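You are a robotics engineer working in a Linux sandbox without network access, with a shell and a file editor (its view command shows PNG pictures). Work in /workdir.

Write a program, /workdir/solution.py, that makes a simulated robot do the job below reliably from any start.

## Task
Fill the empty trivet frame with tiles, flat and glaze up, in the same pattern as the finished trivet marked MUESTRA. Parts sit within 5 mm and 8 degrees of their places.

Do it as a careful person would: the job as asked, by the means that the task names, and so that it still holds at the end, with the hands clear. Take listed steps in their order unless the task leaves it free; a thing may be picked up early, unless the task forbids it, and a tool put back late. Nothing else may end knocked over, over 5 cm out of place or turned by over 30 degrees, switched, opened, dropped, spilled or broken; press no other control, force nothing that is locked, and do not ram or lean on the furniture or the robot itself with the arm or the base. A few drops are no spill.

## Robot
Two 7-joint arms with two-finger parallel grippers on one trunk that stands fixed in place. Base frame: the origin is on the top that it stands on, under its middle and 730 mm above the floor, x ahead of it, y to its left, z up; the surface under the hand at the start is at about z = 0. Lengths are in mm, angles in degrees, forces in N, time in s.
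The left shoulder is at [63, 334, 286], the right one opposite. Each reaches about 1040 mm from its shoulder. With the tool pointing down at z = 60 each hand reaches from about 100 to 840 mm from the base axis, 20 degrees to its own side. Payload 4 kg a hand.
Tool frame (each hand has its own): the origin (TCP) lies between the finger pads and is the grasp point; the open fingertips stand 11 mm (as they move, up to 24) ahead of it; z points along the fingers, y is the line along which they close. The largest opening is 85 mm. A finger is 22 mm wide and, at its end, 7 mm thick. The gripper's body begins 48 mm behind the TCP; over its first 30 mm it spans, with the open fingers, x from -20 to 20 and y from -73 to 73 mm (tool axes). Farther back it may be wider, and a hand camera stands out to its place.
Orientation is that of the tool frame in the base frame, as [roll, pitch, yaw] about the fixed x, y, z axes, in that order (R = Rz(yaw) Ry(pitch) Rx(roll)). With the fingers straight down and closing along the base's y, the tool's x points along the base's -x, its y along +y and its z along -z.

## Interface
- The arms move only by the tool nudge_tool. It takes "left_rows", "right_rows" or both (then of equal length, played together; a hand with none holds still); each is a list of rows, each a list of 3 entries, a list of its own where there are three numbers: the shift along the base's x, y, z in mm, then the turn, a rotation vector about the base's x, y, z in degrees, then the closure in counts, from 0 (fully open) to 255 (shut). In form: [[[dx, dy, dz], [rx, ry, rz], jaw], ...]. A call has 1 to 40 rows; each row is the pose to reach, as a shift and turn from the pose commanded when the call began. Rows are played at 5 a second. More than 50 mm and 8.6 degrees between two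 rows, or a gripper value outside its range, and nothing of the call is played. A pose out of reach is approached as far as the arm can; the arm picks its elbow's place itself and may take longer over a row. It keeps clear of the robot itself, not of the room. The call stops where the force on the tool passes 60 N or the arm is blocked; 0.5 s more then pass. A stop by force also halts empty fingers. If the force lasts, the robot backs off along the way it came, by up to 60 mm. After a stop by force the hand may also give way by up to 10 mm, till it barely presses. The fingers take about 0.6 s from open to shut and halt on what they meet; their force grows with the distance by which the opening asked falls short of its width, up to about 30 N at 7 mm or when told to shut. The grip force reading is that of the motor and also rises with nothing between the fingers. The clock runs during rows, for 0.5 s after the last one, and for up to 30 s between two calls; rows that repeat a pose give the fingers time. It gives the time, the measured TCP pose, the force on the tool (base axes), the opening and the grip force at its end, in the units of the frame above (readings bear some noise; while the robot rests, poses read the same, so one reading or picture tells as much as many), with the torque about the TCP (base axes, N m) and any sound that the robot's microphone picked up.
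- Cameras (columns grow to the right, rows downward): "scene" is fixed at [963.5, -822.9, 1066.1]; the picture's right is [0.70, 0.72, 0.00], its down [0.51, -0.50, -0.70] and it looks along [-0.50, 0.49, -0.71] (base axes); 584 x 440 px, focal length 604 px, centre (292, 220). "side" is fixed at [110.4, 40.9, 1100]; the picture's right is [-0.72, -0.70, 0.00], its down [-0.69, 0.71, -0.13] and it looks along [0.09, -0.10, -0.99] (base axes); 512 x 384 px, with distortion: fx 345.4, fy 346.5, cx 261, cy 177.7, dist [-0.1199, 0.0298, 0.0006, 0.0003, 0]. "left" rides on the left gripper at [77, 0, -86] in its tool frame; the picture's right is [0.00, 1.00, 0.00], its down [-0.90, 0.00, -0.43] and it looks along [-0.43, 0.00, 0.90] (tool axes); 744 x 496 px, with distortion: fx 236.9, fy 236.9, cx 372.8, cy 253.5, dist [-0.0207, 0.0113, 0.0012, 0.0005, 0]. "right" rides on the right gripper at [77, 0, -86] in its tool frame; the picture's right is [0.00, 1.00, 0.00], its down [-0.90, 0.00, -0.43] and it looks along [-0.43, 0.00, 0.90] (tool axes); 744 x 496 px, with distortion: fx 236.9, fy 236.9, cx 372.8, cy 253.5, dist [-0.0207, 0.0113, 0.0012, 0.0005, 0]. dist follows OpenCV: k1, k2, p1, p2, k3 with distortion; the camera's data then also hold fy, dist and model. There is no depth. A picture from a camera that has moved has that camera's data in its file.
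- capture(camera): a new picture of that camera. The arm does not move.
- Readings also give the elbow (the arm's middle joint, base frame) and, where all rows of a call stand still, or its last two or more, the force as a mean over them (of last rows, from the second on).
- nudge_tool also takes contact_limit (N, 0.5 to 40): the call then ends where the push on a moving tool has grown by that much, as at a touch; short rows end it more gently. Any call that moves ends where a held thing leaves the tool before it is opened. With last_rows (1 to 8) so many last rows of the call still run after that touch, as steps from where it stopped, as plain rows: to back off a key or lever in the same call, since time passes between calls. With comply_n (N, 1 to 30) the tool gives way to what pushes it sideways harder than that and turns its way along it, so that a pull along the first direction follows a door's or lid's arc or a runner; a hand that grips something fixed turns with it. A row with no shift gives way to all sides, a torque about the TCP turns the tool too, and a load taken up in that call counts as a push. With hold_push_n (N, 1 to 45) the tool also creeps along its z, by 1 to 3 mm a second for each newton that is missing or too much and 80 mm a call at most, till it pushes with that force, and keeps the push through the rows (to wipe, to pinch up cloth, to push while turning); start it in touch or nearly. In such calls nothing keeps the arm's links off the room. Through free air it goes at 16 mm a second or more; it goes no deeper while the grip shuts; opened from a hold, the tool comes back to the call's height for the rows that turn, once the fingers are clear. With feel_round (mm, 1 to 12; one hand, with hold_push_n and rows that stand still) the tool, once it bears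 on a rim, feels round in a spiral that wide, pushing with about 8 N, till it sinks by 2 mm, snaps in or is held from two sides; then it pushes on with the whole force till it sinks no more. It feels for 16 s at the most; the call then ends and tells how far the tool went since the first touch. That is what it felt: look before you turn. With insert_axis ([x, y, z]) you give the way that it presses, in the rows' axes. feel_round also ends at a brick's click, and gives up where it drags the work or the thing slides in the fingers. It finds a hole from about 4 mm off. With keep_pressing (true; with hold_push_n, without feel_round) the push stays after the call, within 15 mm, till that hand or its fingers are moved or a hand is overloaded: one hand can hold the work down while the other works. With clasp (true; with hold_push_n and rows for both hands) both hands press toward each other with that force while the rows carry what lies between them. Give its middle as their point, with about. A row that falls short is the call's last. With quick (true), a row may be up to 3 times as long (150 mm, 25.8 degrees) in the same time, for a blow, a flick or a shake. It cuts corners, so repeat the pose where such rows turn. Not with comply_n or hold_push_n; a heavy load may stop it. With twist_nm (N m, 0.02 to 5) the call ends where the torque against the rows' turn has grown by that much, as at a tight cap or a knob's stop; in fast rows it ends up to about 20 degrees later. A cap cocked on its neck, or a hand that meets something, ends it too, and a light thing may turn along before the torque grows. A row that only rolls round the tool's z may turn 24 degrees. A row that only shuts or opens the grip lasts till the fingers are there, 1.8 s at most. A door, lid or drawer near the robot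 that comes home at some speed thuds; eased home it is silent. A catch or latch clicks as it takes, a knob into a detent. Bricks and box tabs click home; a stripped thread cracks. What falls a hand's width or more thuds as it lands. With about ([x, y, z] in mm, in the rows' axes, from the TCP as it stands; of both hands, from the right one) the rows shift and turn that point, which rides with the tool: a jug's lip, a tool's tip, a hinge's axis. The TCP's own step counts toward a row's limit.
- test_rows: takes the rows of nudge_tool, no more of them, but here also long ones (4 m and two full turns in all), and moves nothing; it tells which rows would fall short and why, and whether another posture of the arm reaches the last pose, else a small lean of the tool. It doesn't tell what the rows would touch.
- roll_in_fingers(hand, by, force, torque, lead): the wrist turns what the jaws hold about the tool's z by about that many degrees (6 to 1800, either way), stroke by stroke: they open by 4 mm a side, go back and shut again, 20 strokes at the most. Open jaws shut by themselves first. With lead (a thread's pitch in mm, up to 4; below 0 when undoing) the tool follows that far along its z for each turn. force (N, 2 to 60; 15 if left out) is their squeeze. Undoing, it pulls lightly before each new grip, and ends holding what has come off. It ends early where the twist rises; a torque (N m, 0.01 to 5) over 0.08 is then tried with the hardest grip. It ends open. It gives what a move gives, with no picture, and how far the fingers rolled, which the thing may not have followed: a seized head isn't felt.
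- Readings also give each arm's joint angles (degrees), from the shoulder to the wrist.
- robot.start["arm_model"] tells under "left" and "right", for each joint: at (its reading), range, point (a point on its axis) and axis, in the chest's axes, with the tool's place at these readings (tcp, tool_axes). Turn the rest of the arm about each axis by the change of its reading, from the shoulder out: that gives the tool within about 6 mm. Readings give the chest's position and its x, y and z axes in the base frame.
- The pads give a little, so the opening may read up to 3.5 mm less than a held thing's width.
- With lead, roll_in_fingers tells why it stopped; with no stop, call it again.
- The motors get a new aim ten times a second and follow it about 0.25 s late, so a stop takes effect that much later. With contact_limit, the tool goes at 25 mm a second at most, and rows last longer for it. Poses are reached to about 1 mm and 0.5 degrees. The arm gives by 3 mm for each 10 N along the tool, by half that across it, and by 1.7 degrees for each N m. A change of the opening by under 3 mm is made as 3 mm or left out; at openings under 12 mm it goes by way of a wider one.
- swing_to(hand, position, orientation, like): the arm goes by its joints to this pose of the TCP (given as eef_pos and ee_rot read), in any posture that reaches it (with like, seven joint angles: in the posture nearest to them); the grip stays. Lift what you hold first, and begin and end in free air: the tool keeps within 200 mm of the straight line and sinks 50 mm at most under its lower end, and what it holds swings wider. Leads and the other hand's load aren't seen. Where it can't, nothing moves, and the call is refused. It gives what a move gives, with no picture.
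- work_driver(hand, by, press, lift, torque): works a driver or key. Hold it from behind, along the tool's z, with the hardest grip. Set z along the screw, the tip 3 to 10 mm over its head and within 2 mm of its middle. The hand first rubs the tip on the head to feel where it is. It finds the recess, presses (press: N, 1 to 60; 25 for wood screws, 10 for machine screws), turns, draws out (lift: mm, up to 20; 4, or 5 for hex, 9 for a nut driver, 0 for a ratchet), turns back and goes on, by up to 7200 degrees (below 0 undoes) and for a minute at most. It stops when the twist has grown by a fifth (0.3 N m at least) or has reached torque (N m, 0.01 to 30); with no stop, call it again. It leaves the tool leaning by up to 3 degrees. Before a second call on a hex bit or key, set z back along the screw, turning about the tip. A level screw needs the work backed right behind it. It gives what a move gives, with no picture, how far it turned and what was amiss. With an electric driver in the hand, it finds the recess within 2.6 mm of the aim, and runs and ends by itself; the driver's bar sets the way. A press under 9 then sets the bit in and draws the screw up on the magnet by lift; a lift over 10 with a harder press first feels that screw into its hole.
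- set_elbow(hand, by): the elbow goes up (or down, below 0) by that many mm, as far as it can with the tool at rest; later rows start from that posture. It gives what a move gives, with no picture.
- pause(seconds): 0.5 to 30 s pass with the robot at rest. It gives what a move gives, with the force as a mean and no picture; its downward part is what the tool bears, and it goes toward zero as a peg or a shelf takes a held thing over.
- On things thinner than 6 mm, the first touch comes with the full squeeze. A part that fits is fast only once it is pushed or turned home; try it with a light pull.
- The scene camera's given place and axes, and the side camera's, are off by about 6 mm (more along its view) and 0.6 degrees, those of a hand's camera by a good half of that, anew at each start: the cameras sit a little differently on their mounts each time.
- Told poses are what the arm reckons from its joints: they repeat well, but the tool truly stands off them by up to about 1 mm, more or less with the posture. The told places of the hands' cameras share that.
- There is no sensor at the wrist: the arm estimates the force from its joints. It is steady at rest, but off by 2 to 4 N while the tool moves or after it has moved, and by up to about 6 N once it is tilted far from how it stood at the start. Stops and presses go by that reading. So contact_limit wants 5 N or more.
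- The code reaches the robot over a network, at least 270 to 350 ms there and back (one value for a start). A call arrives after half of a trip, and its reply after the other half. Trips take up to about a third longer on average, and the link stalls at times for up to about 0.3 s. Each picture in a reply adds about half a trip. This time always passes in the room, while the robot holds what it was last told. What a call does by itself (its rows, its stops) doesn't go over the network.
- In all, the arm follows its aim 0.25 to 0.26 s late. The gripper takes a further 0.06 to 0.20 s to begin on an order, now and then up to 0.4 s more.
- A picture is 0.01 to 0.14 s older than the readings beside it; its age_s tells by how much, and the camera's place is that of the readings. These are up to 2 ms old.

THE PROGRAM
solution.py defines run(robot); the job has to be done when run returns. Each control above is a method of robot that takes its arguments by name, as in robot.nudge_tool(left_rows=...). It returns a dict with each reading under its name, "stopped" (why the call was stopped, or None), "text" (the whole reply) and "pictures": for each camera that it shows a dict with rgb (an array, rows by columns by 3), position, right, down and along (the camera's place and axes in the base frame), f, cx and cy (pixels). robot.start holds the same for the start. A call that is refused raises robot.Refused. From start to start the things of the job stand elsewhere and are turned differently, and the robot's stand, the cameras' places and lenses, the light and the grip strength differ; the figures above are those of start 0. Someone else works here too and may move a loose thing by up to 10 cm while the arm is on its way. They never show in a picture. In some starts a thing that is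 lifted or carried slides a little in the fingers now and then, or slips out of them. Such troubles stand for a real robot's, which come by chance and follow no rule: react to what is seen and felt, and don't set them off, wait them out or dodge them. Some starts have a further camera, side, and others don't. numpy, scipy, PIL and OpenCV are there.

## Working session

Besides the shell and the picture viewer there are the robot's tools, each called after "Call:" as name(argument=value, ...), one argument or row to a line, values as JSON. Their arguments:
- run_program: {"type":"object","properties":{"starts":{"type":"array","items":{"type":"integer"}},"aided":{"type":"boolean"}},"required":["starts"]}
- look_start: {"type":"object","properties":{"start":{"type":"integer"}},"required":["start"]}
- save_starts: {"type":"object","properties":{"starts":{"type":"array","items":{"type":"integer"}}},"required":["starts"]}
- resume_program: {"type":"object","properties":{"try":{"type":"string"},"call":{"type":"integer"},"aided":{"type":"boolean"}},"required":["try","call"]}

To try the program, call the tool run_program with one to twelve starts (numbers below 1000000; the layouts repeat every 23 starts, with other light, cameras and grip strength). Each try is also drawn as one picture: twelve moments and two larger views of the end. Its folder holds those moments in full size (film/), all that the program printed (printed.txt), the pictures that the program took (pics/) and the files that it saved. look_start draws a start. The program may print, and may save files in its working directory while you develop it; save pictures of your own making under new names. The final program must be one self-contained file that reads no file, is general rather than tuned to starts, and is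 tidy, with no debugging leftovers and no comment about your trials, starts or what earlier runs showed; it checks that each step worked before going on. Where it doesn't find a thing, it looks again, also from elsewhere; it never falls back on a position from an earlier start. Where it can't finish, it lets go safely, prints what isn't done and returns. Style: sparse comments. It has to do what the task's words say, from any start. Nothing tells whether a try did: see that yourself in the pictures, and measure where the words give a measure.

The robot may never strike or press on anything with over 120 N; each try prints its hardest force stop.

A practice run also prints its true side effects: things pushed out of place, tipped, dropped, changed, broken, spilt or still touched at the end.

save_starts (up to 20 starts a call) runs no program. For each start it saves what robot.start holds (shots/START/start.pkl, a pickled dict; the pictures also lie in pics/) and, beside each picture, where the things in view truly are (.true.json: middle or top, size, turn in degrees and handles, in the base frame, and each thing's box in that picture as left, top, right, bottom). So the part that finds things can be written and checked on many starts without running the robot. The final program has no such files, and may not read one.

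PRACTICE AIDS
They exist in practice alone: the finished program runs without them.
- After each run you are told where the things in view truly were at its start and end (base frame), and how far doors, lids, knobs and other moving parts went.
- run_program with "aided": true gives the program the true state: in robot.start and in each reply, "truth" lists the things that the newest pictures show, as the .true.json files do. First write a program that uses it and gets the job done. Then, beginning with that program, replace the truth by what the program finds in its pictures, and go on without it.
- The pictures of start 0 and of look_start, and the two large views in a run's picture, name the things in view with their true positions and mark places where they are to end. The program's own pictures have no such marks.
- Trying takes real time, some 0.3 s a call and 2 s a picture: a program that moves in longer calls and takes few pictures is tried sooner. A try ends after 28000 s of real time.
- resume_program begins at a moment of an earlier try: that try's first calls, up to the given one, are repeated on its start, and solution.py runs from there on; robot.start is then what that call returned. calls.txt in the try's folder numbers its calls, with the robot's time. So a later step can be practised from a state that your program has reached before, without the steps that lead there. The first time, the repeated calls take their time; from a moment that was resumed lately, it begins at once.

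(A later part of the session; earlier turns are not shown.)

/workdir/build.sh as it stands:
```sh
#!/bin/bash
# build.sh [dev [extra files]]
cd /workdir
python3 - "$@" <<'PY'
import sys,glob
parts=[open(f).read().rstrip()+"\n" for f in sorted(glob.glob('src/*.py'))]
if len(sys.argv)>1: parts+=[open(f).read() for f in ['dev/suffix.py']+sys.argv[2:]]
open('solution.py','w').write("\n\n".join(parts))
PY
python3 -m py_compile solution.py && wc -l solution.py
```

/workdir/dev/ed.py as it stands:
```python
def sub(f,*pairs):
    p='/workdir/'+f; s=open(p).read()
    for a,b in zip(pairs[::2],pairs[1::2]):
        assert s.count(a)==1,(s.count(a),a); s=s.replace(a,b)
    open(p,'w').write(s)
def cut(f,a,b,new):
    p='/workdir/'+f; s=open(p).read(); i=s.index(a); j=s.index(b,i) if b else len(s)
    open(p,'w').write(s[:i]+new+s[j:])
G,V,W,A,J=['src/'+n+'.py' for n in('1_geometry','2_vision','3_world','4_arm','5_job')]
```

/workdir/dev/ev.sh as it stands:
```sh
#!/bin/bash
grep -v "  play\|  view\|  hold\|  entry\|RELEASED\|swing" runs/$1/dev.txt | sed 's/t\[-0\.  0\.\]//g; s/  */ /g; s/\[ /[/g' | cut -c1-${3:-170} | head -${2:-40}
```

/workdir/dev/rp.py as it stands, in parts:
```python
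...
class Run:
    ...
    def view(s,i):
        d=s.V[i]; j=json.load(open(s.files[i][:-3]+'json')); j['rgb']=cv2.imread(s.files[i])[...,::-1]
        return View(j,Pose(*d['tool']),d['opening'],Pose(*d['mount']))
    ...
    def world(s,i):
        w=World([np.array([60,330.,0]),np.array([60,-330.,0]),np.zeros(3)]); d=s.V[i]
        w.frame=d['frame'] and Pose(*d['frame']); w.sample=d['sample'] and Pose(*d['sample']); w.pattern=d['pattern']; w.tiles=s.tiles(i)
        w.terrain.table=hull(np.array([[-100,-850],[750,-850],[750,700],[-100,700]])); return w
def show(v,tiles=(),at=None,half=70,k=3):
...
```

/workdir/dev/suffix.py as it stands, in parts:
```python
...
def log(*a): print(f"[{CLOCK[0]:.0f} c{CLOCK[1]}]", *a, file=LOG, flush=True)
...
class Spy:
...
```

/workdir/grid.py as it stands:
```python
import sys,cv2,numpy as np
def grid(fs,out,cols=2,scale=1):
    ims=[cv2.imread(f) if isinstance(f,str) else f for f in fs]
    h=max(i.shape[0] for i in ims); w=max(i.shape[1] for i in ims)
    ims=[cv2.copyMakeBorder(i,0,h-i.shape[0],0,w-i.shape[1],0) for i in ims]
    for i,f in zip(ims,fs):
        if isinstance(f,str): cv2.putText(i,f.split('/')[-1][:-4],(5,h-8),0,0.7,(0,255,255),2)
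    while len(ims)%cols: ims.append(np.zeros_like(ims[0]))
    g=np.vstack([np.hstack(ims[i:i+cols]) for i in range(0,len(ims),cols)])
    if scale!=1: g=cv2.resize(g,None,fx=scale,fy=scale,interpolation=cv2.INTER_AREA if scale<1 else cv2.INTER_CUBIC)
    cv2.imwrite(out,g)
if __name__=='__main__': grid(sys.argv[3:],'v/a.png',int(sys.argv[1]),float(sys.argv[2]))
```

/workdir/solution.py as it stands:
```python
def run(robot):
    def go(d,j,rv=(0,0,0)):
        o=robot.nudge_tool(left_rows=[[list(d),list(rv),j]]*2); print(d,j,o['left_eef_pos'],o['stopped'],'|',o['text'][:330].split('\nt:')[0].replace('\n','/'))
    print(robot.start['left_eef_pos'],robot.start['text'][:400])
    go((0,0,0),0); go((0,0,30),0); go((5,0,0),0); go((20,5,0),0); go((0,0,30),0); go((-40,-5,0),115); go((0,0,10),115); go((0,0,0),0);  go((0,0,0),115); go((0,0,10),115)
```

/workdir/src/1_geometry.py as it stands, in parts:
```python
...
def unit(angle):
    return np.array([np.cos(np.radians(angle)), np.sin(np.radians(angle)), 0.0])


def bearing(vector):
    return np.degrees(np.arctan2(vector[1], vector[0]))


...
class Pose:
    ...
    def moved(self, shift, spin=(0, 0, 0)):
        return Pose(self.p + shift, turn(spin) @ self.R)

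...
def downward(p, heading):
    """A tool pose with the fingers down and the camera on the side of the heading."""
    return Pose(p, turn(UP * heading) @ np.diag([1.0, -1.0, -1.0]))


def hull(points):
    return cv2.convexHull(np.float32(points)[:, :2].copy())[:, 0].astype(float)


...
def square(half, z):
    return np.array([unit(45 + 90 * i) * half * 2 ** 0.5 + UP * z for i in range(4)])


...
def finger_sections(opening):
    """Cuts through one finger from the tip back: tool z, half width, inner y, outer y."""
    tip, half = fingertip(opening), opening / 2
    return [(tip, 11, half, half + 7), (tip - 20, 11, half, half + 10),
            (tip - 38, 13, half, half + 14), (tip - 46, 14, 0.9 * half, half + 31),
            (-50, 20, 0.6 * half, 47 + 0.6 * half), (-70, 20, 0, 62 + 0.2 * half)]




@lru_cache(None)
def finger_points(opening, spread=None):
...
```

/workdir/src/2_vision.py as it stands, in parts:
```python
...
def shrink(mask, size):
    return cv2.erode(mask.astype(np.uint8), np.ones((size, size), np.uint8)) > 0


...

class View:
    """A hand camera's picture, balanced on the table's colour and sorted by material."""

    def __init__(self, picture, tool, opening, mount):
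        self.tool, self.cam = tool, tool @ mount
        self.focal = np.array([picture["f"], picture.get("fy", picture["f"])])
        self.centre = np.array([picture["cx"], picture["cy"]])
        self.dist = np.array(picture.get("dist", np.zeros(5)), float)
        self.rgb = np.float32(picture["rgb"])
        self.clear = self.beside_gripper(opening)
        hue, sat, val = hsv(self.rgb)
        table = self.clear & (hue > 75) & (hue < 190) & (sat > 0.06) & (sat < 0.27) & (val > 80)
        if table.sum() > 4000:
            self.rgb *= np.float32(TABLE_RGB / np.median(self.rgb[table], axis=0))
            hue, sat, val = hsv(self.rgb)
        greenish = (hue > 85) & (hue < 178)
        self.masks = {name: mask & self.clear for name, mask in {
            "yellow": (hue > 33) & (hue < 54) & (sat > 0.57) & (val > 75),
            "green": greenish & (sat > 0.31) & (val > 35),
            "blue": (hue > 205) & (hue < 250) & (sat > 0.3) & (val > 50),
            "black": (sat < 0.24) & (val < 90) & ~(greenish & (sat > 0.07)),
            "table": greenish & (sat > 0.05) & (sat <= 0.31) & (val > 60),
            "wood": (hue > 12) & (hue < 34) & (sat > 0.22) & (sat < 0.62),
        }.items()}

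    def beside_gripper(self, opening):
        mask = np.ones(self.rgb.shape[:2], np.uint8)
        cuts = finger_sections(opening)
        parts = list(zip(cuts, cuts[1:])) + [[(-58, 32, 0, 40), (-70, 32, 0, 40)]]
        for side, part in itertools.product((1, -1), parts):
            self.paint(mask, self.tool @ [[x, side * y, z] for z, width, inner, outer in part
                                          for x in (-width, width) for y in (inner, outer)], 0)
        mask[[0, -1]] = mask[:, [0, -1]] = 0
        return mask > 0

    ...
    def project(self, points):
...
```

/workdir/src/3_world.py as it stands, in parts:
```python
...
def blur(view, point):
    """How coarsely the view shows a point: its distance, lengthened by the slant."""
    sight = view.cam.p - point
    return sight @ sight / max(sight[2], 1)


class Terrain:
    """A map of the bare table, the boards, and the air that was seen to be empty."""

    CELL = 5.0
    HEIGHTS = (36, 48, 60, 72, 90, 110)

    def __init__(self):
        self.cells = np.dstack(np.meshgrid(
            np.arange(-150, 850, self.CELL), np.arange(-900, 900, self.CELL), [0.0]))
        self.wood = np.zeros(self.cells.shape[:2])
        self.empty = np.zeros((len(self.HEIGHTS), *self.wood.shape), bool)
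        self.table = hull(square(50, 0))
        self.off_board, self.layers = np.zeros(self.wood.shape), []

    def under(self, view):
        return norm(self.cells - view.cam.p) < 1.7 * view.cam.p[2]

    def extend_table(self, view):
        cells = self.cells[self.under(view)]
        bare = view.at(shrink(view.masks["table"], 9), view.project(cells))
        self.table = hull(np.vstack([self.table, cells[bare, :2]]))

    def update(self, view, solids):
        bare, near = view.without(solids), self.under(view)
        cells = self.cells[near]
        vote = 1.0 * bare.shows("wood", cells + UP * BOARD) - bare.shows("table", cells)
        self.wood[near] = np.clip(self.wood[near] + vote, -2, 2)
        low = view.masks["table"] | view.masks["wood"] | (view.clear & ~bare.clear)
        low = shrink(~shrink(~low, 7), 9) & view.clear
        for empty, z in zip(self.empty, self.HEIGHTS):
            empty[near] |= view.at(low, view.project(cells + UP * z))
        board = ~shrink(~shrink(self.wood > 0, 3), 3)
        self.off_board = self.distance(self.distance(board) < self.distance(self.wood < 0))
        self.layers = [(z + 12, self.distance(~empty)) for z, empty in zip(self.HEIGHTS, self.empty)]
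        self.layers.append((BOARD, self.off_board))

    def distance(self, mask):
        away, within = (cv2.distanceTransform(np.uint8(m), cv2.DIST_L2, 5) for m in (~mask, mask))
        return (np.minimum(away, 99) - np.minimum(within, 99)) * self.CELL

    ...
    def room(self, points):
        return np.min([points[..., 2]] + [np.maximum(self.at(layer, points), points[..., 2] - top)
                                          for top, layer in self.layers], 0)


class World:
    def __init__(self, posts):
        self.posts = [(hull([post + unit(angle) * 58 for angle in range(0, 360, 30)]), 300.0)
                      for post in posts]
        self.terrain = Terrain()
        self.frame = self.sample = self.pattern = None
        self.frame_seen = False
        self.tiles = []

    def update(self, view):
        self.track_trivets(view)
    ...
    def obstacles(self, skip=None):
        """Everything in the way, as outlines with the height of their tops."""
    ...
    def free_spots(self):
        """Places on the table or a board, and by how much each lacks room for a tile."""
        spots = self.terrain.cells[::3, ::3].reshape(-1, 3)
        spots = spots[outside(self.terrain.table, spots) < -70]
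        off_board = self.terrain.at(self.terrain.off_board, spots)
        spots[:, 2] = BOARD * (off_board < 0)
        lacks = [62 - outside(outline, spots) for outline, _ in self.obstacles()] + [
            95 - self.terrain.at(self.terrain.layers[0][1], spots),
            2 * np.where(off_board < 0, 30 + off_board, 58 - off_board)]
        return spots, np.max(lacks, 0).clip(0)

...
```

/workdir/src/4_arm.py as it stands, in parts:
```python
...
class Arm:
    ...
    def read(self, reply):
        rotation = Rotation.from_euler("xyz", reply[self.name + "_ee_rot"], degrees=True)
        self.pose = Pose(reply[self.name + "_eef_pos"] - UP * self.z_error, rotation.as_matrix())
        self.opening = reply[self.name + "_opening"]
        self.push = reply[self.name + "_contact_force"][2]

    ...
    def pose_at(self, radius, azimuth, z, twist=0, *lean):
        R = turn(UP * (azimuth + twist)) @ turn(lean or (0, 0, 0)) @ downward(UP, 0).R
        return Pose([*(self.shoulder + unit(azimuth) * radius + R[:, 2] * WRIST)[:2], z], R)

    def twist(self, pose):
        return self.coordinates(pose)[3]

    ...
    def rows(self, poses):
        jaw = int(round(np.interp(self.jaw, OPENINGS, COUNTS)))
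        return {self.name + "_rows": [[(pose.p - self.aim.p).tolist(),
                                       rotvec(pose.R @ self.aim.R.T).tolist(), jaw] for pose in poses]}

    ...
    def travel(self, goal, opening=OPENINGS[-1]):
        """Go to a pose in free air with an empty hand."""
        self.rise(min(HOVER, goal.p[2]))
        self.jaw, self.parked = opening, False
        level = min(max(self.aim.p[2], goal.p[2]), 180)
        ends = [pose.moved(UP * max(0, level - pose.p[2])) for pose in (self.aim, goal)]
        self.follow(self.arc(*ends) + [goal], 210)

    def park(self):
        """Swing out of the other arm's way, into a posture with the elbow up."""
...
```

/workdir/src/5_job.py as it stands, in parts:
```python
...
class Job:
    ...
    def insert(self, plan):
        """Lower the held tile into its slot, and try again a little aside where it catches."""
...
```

View /workdir/v/a.png

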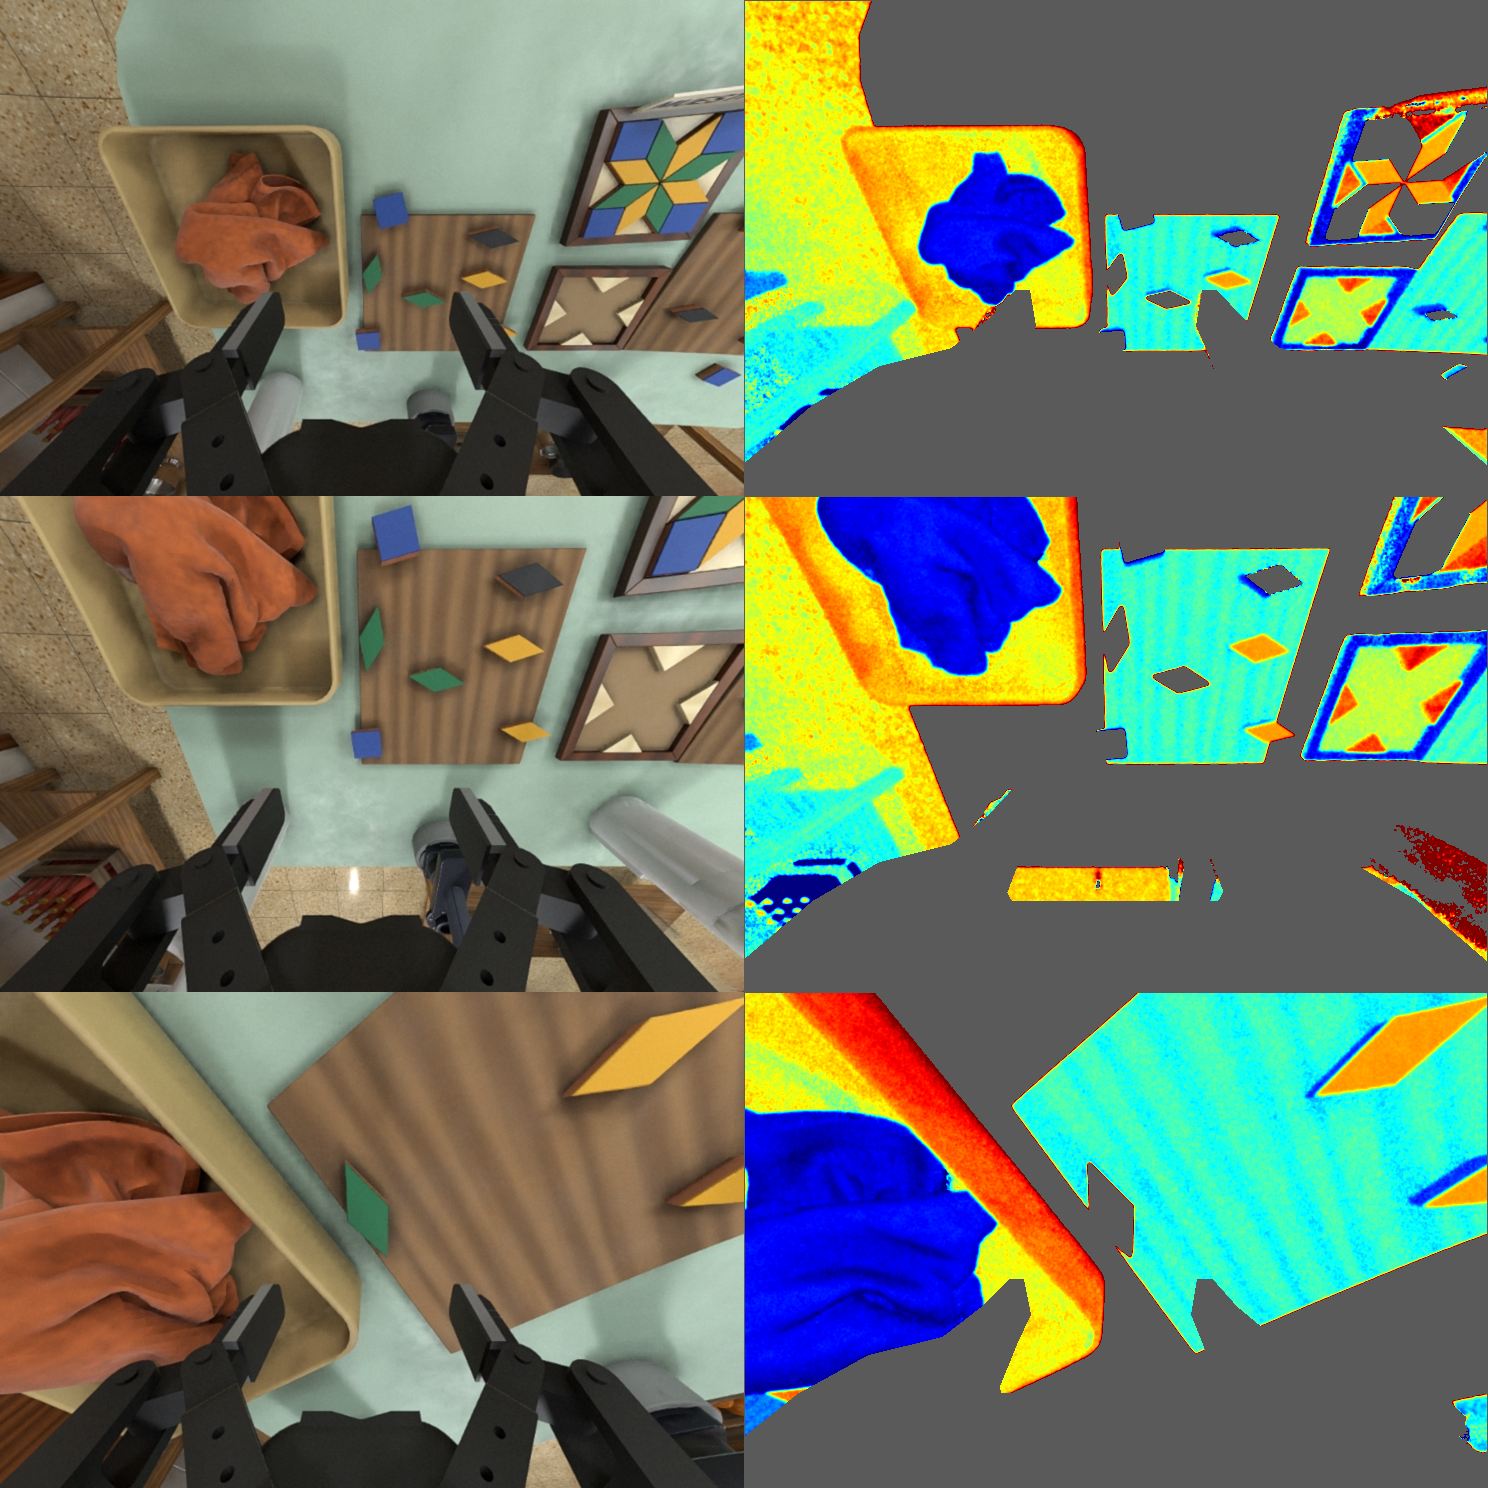

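```bash
cd /workdir && cat > /tmp/a.py <<'E'
exec(open('dev/rp.py').read())
ims=[]
for s in range(40):
    class R: start=pickle.load(open(f'shots/{s}/start.pkl','rb'))
    out=[]
    for n in ('left','right'):
        a=Arm(R,n); v=View(R.start['pictures'][n],a.pose,a.opening,a.mount)
        h,sat,val=hsv(v.rgb)
        tr=json.load(open(glob.glob(f'shots/{s}/pics/*scene.true.json')[0]))
        things=tr if isinstance(tr,list) else tr.get('things',tr)
        if s==0 and n=='left': print([ (t.get('name')) for t in things]); print([t for t in things if 'board' in t['name']])
        for t in things:
            if 'board' in t['name']:
                c=np.array(t.get('middle',t.get('top')))
                pts=c+np.c_[np.random.uniform(-80,80,(600,2)),np.full(600,4)]
                px=v.project(pts); ok=v.at(v.clear,px); hh=v.at(h,px)[ok]; ss=v.at(sat,px)[ok]
                k=(hh>12)&(hh<38)
                if k.sum()>200: out.append(f'{n[0]} h{np.percentile(hh[k],[8,50,95])} s{np.percentile(ss[k]*100,[2,50,95]).round()}')
    print(s,*out)
E
python3 /tmp/a.py
```

```text
['empty trivet frame', 'green diamond tile', 'yellow diamond tile', 'green diamond tile', 'yellow diamond tile', 'green diamond tile', 'yellow diamond tile', 'green diamond tile', 'yellow diamond tile', 'blue square tile', 'blue square tile', 'blue square tile', 'blue square tile', 'finished trivet', 'black diamond tile', 'cut tile board']
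[{'name': 'cut tile board', 'centre': [315.0, -355.0, 4.0], 'size': [260.0, 280.0, 8.0], 'yaw': -90.0, 'tilt': 0, 'foot_top_z': [0.0, 8.0], 'box': [148, 233, 323, 377]}]Traceback (most recent call last):
  File "/tmp/a.py", line 15, in <module>
    pts=c+np.c_[np.random.uniform(-80,80,(600,2)),np.full(600,4)]
        ~^~~~~~~~~~~~~~~~~~~~~~~~~~~~~~~~~~~~~~~~~~~~~~~~~~~~~~~~
TypeError: unsupported operand type(s) for +: 'NoneType' and 'float'
```

```bash
cd /workdir && sed -i "s/t.get('middle',t.get('top'))/t['centre']/; /if s==0/d" /tmp/a.py && python3 /tmp/a.py | sed 's/\. / /g; s/  */ /g' | cut -c1-150
```

```text
0 l h[26.3 29 31 ] s[40 43 58.] r h[27.2 28.9 30.2] s[38 44 47.]
1 l h[28.2 29.7 31.3] s[42 45 57.] r h[27.6 29.4 31 ] s[42 46 52.]
2 l h[27.9 29.2 30.9] s[41 45 49.]
3 l h[27.3 29.1 30.9] s[40 45 54.]
4 l h[23.6 25.5 34.4] s[48 52 75.] r h[27.8 29.5 30.8] s[37 44 48.]
5 l h[27.4 29.6 32.2] s[41 46 50.]
6
7 r h[27.1 28.7 30.6] s[38 44 48.]
8 r h[27.4 29.4 31.3] s[38 43 46.]
9 r h[27.4 28.9 30.3] s[36 42 45.]
10 l h[27.2 28.9 30.8] s[41 45 49.] l h[27.8 30 32.1] s[36 39 41.] r h[27.7 29.2 30.6] s[40 44 46.]
11 l h[26.5 29.4 32 ] s[33 40 57.] r h[26.8 29 31 ] s[34 44 47.]
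12 r h[27.8 29.3 30.5] s[40 44 47.]
13 l h[26.9 29.2 31.5] s[41 46 50.]
14 l h[27.6 29.1 30.6] s[39 42 45.] r h[27.4 29.5 31.4] s[39 44 47.]
15 l h[27.6 29.9 31.2] s[29 40 47.] r h[27.7 29.5 30.7] s[37 43 46.]
16 l h[27.5 29.3 31.2] s[36 41 43.] r h[28.6 29.9 31.1] s[40 44 47.]
17 l h[28 30 31.5] s[29 40 43.] l h[28.6 29.9 31.1] s[41 45 47.] r h[28 30 31.5] s[36 45 48.]
18 l h[27.6 29.2 31 ] s[32 40 43.] r h[27.7 29 30.2] s[39 44 47.]
19 l h[27.1 29.1 31.7] s[42 47 55.]
20 l h[26.8 29.3 31.2] s[34 42 52.] r h[26.7 28.8 30.6] s[39 44 47.]
21 l h[28.1 29.8 31.5] s[26 38 41.] l h[28.3 29.5 30.6] s[40 44 46.] r h[26.4 29 31.2] s[37 44 47.]
22 l h[27.1 28.9 31.1] s[39 44 47.]
23 l h[21.8 29.7 31.6] s[37 43 61.] r h[27.5 29.2 30.8] s[37 44 46.]
24 l h[27.5 29.4 31.8] s[41 43 56.] r h[27.4 29.2 30.9] s[41 45 49.]
25 l h[27.3 28.9 30.7] s[41 45 48.] l h[26.6 29.5 31.4] s[20 40 54.] r h[27.4 29 30.6] s[39 45 48.]
26 l h[28.5 29.7 31 ] s[28 40 50.] l h[28.2 29.4 32.1] s[40 45 50.] r h[27.2 28.9 31 ] s[41 45 52.]
27 l h[27.6 29.4 31 ] s[40 45 49.]
28 l h[28 29.6 31.4] s[40 44 51.] r h[26.6 29.2 33.4] s[42 46 68.]
29 l h[27 28.7 30 ] s[39 44 46.] r h[26.9 28.9 30.7] s[40 45 48.]
30 l h[27.2 29.4 30.8] s[38 41 53.] r h[28.7 30 31.2] s[39 43 46.]
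31 l h[27.9 29.6 31.6] s[33 39 41.] r h[27.5 28.9 30.3] s[38 44 46.]
32 l h[28.4 29.8 30.8] s[40 45 47.] l h[28.6 30.1 31.6] s[21 38 41.] r h[27.8 29.3 30.4] s[40 45 47.]
33 l h[27.8 29.2 31.4] s[40 44 47.]
34 l h[27.9 29.7 31.1] s[37 41 52.] r h[27.5 29.1 30.7] s[40 45 49.]
35 l h[27.8 30 32.3] s[32 39 42.] r h[27.8 29.3 30.7] s[39 43 46.]
36 r h[27.5 29.3 30.9] s[36 43 46.]
37 r h[27.7 29.4 31.2] s[41 45 49.]
38 r h[27.6 29.3 30.9] s[39 45 48.]
39 r h[28.8 30.1 31.1] s[41 45 47.]
```

```bash
cd /workdir && cat > /tmp/a.py <<'E'
exec(open('dev/rp.py').read())
ims=[]
for s in range(40):
    class R: start=pickle.load(open(f'shots/{s}/start.pkl','rb'))
    for n in ('left','right'):
        a=Arm(R,n); p=R.start['pictures'][n]; v=View(p,a.pose,a.opening,a.mount)
        m=shrink(v.masks['table'],5)
        raw=np.float32(p['rgb']); h,sat,val=hsv(raw)
        print(s,n[0],m.sum()//1000,*( [int(np.median(x[m])) for x in (h,sat*100,val)] if m.sum() else []),end=' | ')
        if s==4: ims+=[p['rgb'][...,::-1].copy(),show(v)]
grid(ims,'v/a.png',2,.7)
E
python3 /tmp/a.py
```

```text
0 l 93 95 13 188 | 0 r 57 114 12 204 | 1 l 87 137 12 170 | 1 r 60 117 12 171 | 2 l 79 112 12 182 | 2 r 71 134 12 198 | 3 l 75 126 9 198 | 3 r 61 139 11 187 | 4 l 0 | 4 r 70 107 11 165 | 5 l 83 101 14 161 | 5 r 62 140 16 178 | 6 l 69 145 16 150 | 6 r 60 141 14 155 | 7 l 78 148 13 150 | 7 r 80 155 15 163 | 8 l 75 100 13 185 | 8 r 75 124 11 189 | 9 l 69 164 14 202 | 9 r 65 148 13 175 | 10 l 81 121 10 185 | 10 r 81 123 11 187 | 11 l 67 156 13 180 | 11 r 64 137 12 202 | 12 l 90 142 13 170 | 12 r 68 136 12 165 | 13 l 82 145 13 146 | 13 r 59 158 15 140 | 14 l 79 155 15 164 | 14 r 59 139 13 194 | 15 l 71 171 17 193 | 15 r 72 169 19 148 | 16 l 75 150 16 168 | 16 r 67 151 16 146 | 17 l 86 129 12 164 | 17 r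 60 124 12 168 | 18 l 88 112 10 187 | 18 r 73 132 12 166 | 19 l 74 140 14 150 | 19 r 67 138 14 169 | 20 l 69 113 10 170 | 20 r 63 136 13 159 | 21 l 93 160 15 212 | 21 r 62 150 14 175 | 22 l 79 132 11 191 | 22 r 78 176 20 184 | 23 l 93 96 14 171 | 23 r 73 109 13 194 | 24 l 74 143 13 166 | 24 r 58 129 12 184 | 25 l 77 110 12 166 | 25 r 75 112 12 166 | 26 l 96 105 13 178 | 26 r 66 122 13 160 | 27 l 89 120 11 174 | 27 r 51 103 12 165 | 28 l 83 140 14 202 | 28 r 66 131 13 173 | 29 l 85 131 12 154 | 29 r 70 126 12 158 | 30 l 95 136 12 189 | 30 r 64 147 16 186 | 31 l 82 117 10 185 | 31 r 72 121 10 190 | 32 l 87 135 12 171 | 32 r 63 134 13 170 | 33 l 82 128 10 195 | 33 r 80 128 12 150 | 34 l 73 107 11 183 | 34 r 82 148 16 152 | 35 l 88 128 10 191 | 35 r 84 159 18 203 | 36 l 108 148 15 181 | 36 r 69 144 13 184 | 37 l 85 140 14 180 | 37 r 63 148 14 186 | 38 l 70 125 12 169 | 38 r 86 125 13 169 | 39 l 79 100 14 161 | 39 r 74 96 16 185 | 
```

View /workdir/v/a.png

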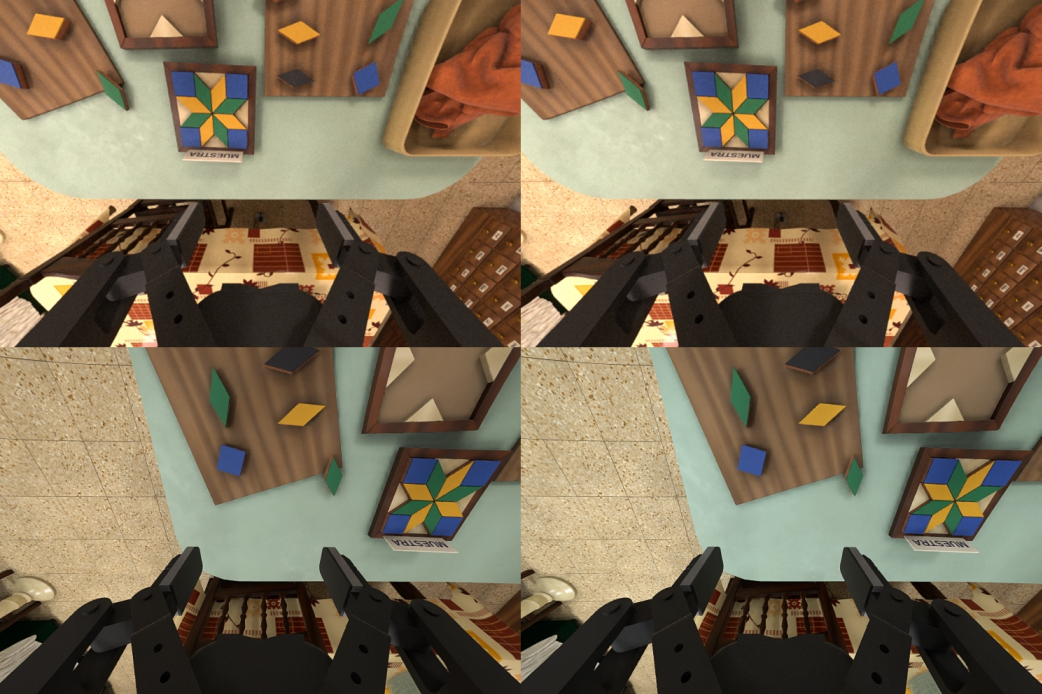

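```bash
cd /workdir && cat > /tmp/a.py <<'E'
exec(open('dev/rp.py').read())
for name in ('007_start0','007_start6','007_start15'):
  r=Run(name); out={'left':[],'right':[]}
  for i in range(0,len(r.V),2):
    v=r.view(i); raw=np.float32(cv2.imread(r.files[i])[...,::-1]); m=shrink(v.masks['table'],5)
    c=np.median(raw[m],axis=0) if m.sum() else np.ones(3)
    w=shrink(v.masks['wood'],5); cw=np.median(raw[w],axis=0) if w.sum() else np.ones(3)
    out[r.V[i]['hand']].append([m.sum()/1000,100*np.log(c[0]/c[1]),100*np.log(c[2]/c[1]),c[1],cw[1]])
  for k,o in out.items(): print(name,k,len(o),*np.percentile(o,[0,10,50,90,100],axis=0).T.round())
class R: start=pickle.load(open(f'shots/4/start.pkl','rb'))
c=np.median(R.start['pictures']['left']['rgb'][200:260,400:520].reshape(-1,3),axis=0); print(c,np.log(c/c[1])*100)
E
python3 /tmp/a.py
```

```text
007_start0 left 11 [ 72.  95. 122. 147. 160.] [-8. -8. -7. -7. -7.] [-14. -14. -14. -13. -13.] [155. 164. 177. 193. 196.] [ 75.  85.  92.  99. 102.]
007_start0 right 34 [ 55.  82. 107. 147. 162.] [-12. -12. -11. -11. -10.] [-13. -13. -13. -12. -11.] [155. 171. 186. 207. 217.] [ 68.  85.  97. 108. 111.]
007_start6 left 23 [ 42.  64.  89. 141. 186.] [-19. -18. -17. -16. -16.] [-12. -11. -10.  -9.  -9.] [127. 142. 151. 173. 187.] [64. 67. 80. 88. 97.]
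007_start6 right 26 [ 53.  56.  92. 161. 197.] [-17. -17. -15. -14. -14.] [-11. -10.  -9.  -9.  -8.] [120. 130. 147. 162. 179.] [59. 64. 78. 83. 94.]
007_start15 left 12 [ 60.  83. 109. 142. 146.] [-20. -20. -19. -18. -18.] [-3. -3. -2. -2. -1.] [163. 166. 170. 180. 185.] [64. 74. 90. 95. 95.]
007_start15 right 10 [ 76.  98. 117. 151. 160.] [-21. -21. -21. -20. -19.] [-4. -4. -3. -3. -2.] [125. 133. 147. 162. 172.] [58. 62. 72. 79. 82.]
[182. 184. 154.] [ -1.1   0.  -17.8]
```

```bash
cd /workdir && python3 - <<'E'
import json,glob,collections
c=collections.Counter()
for s in range(40):
    for f in glob.glob(f'shots/{s}/pics/*.true.json'):
        tr=json.load(open(f)); things=tr if isinstance(tr,list) else tr.get('things',tr)
        for t in things:
            if 'tile' not in t['name'] or 'board' in t['name']: c[(t['name'],tuple(t['size']),tuple(t.get('foot_top_z',())))]+=1
for k,v in c.items(): print(k,v)
E
python3 - <<'E'
import sys; sys.path.insert(0,'/workdir')
from grid import grid
grid([f'/workdir/shots/{s}/pics/000_scene.png' for s in range(23)],'/workdir/v/a.png',5,.62)
E
```

```text
('empty trivet frame', (182.0, 182.0, 17.0), (0.0, 17.0)) 160
('finished trivet', (182.0, 188.0, 56.0), (0.0, 56.0)) 104
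('cut tile board', (260.0, 280.0, 8.0), (0.0, 8.0)) 120
('star tile board', (260.0, 280.0, 8.0), (0.0, 8.0)) 60
```

View /workdir/v/a.png

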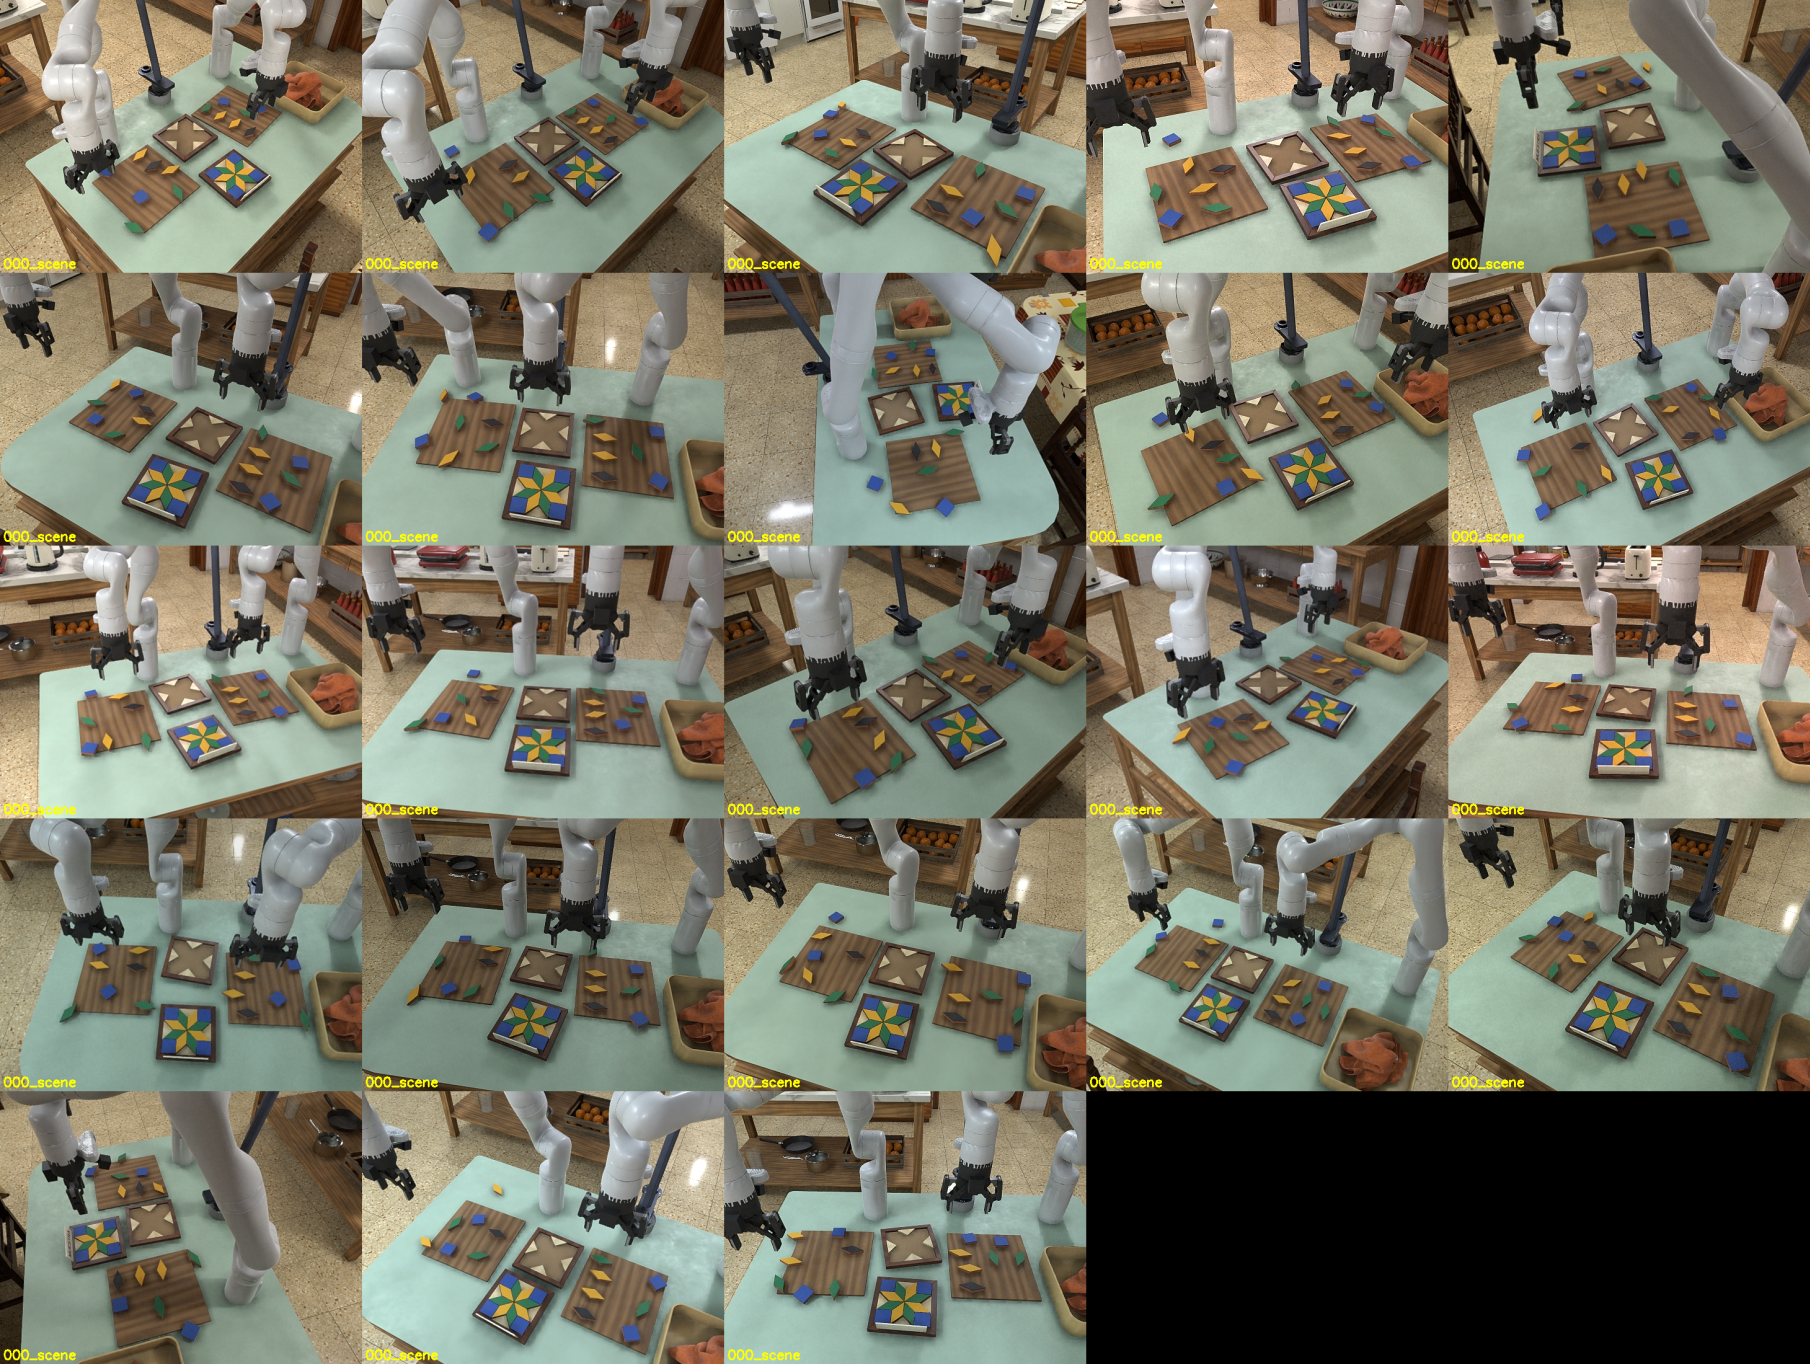

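```bash
cd /workdir && cat > /tmp/e.py <<'E'
exec(open('dev/ed.py').read())
sub(G,'''-70, 20, 0, 62 + 0.2 * half)]




''','''-70, 20, 0, 62 + 0.2 * half)]


''')
cut(V,'''        self.rgb = np.float32(picture["rgb"])''','''        greenish =''','''        self.clear = self.beside_gripper(picture["rgb"].shape[:2], opening)
        self.rgb = balanced(np.float32(picture["rgb"]), self.clear)
        hue, sat, val = hsv(self.rgb)
''')
sub(V,'''    def beside_gripper(self, opening):
        mask = np.ones(self.rgb.shape[:2], np.uint8)''','''    def beside_gripper(self, size, opening):
        mask = np.ones(size, np.uint8)''',
'(hue > 12) & (hue < 34) & (sat > 0.22)','(hue > 23) & (hue < 33) & (sat > 0.18)',
'''class View:
''','''def balanced(rgb, clear):
    """Scale the channels so that the table, the least red of all pale things, has its colour."""
    smooth = cv2.blur(rgb, (5, 5))[clear][::7]
    pale = smooth[smooth.min(1) > np.maximum(0.68 * smooth.max(1), 60)]
    if len(pale) < 1000:
        return rgb
    redness = pale[:, 0] / pale[:, 1]
    table = pale[redness < np.percentile(redness, 15) + 0.06]
    return rgb * np.float32(TABLE_RGB / np.median(table, axis=0))


class View:
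''')
cut(W,'class Terrain:','    def under','''class Terrain:
    """A map of the bare table, the boards, and the places where something tall may stand."""

    CELL = 5.0
    TALL = 85.0

    def __init__(self):
        self.cells = np.dstack(np.meshgrid(
            np.arange(-150, 850, self.CELL), np.arange(-900, 900, self.CELL), [0.0]))
        self.wood = np.zeros(self.cells.shape[:2])
        self.open_air = np.zeros(self.wood.shape, bool)
        self.table = hull(square(50, 0))
        self.off_board = self.off_tall = np.zeros(self.wood.shape)

''')
cut(W,'''        low = shrink(~shrink(~low, 7), 9)''','    def distance','''        low = shrink(~shrink(~low, 7), 7) & view.clear
        self.open_air[near] |= np.all([view.at(low, view.project(cells + UP * z))
                                       for z in range(0, 71, 10)], 0)
        board = ~shrink(~shrink(self.wood > 0, 3), 3)
        self.off_board = self.distance(self.distance(board) < self.distance(self.wood < 0))
        self.off_tall = self.distance(shrink(~shrink(~shrink(~self.open_air, 3), 9), 7))

''')
cut(W,'''        return np.min([points[..., 2]] + [np.maximum''','\n\nclass World','''        return np.min([points[..., 2]] + [np.maximum(self.at(layer, points), points[..., 2] - top)
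                                          for top, layer in self.layers], 0)

    @property
    def layers(self):
        return (BOARD, self.off_board), (self.TALL, self.off_tall)
''')
sub(W,'self.terrain.layers[0][1]','self.terrain.off_tall')
E
python3 /tmp/e.py && cat > dev/t7.py <<'E'
exec(open('dev/rp.py').read())
ims=[]
for a in sys.argv[1:]:
  name,upto=a.split(':'); r=Run(name); w=r.world(0); T=w.terrain
  for i,d in enumerate(r.V):
    if d['call']>int(upto): break
    if d['tool'][0][2]<85: continue
    v=r.view(i)
    x=r.world(max(i+1,15))
    T.update(v,[p@np.vstack([square(OUTER,0),square(OUTER,24)]) for p in (x.frame,x.sample) if p]+[t.solid for t in x.tiles])
  im=np.zeros(T.wood.shape+(3,),np.uint8); im[:]=(150,200,150); im[T.off_board<0]=(60,90,140); im[~T.open_air]=(0,0,255); im[T.off_tall<0]//=3
  im=cv2.resize(im,None,fx=2.5,fy=2.5,interpolation=cv2.INTER_NEAREST)
  for o,_ in x.obstacles(): cv2.polylines(im,[np.int32((o+[152.5,902.5])/2)],True,(255,255,255))
  ims.append(im)
grid(ims,'v/a.png',4,1)
E
python3 dev/t7.py 007_start17:42 007_start17:192 007_start15:100 007_start6:100
```

```text
(no output)
```

View /workdir/v/a.png

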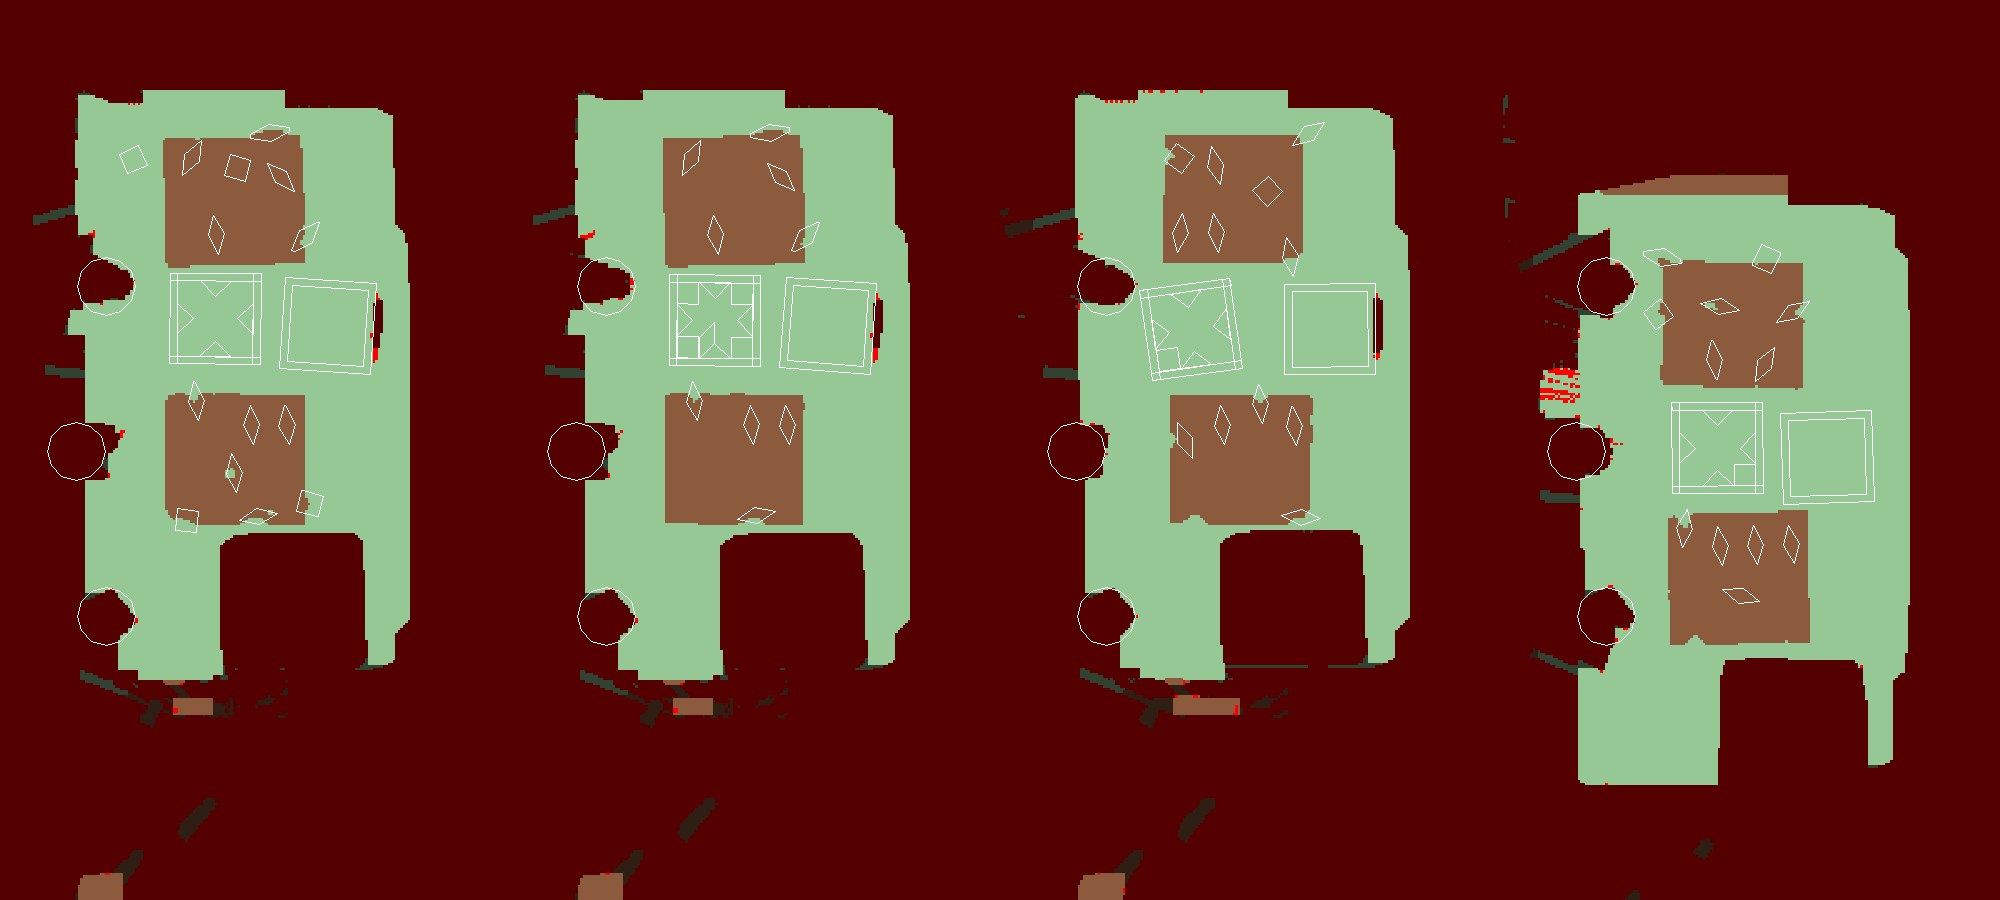

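```bash
cd /workdir && dev/ev.sh 007_start15 14 260; cat > /tmp/x.py <<'E'
import re
def run(robot):
    global JOB
    JOB = job = Job(Spy(robot))
    for a in job.arms: a.park()
    R, L = job.arms
    def probe(arm, post, az, z, cam, lean):
        poses = [downward(post + unit(az) * r + UP * z, az + cam).moved(0, unit(az + 90) * lean) for r in range(220, 63, -4)]
        if abs(arm.twist(poses[20])) > 140: return "  -"
        arm.travel(arm.pose_at(450, bearing(poses[0].p - arm.shoulder), 150, arm.twist(poses[20])))
        return poses
    first = True
    for arm, post, azs in ((L, R.shoulder * [1, 1, 0], (0, 45)), (L, np.zeros(3), (-30, 10)), (R, np.zeros(3), (-10, 30))):
        job.use(arm)
        for az in azs:
            for cam in (0, 90, -90, 180):
                if probe(arm, post, az, 40, cam, 0) == "  -": continue
                out = []
                for z, lean in ((40, 0), (70, 0), (100, 0), (140, 0), (210, 0), (40, 10), (100, 10)):
                    rs = list(range(220, 63, -4))
                    poses = [downward(post + unit(az) * r + UP * z, az + cam).moved(0, unit(az + 90) * lean) for r in rs]
                    t = robot.test_rows(**arm.rows(poses))["text"]
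                    if first: print(t[:700]); first = False
                    m = re.search(r"[Rr]ows? (\d+)", t)
                    out.append(str(rs[int(m.group(1)) - 1]) if m and "short" in t else "ok")
                    log(arm.name, az, cam, z, lean, t)
                print(arm.name, post, az, "cam", cam, *out)
E
./build.sh dev /tmp/x.py
```

```text
[60 c28] CALIB right z 0.30 [78. -1.9 -84.7] [-25.36, -0.07, 90.2]
[87 c41] SURVEY [] bgybgybgybgy [507.7 -244. 0. ] y-0.3 
[129 c63] CALIB left z -0.20 [76.7 -0.1 -87.7] [-25.68, -0.03, 89.91]
[133 c66] TAKE left blue [378.6 53.7 22. ] y-3.8 [-45. 42.8 54.8 4.8 0. 0. 0. ] slot 3 cost 2.7
[166 c86] TAKE left blue [239. 125.5 22. ] y-33.5 [-45. 42.8 54.8 4.8 0. 0. 0. ] slot 9 cost 3.6
[212 c111] TAKE right blue [383.1 -518.6 22. ] y1.8 [-45. 42.8 54.8 4.8 0. 0. 0. ] slot 0 cost 5.1
[245 c130] TAKE right blue [206. -585.9 22. ] y-8.9 [-45. 42.8 56.8 8. 0. 0. 0. ] slot None cost 0.4
[281 c149] TAKE left blue [359.8 -284.9 14. ] y60.2 [225. 42.8 54.8 4.8 0. 0. 0. ] slot 6 cost 3.1
[310 c166] SETBACK release the arm fell short
[311 c167] SETBACK recover the arm fell short
[312 c168] SETBACK recover the arm fell short
[313 c169] SETBACK recover the arm fell short
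[314 c170] SETBACK recover the arm fell short
[315 c171] SETBACK recover the arm fell short
1504 solution.py
```

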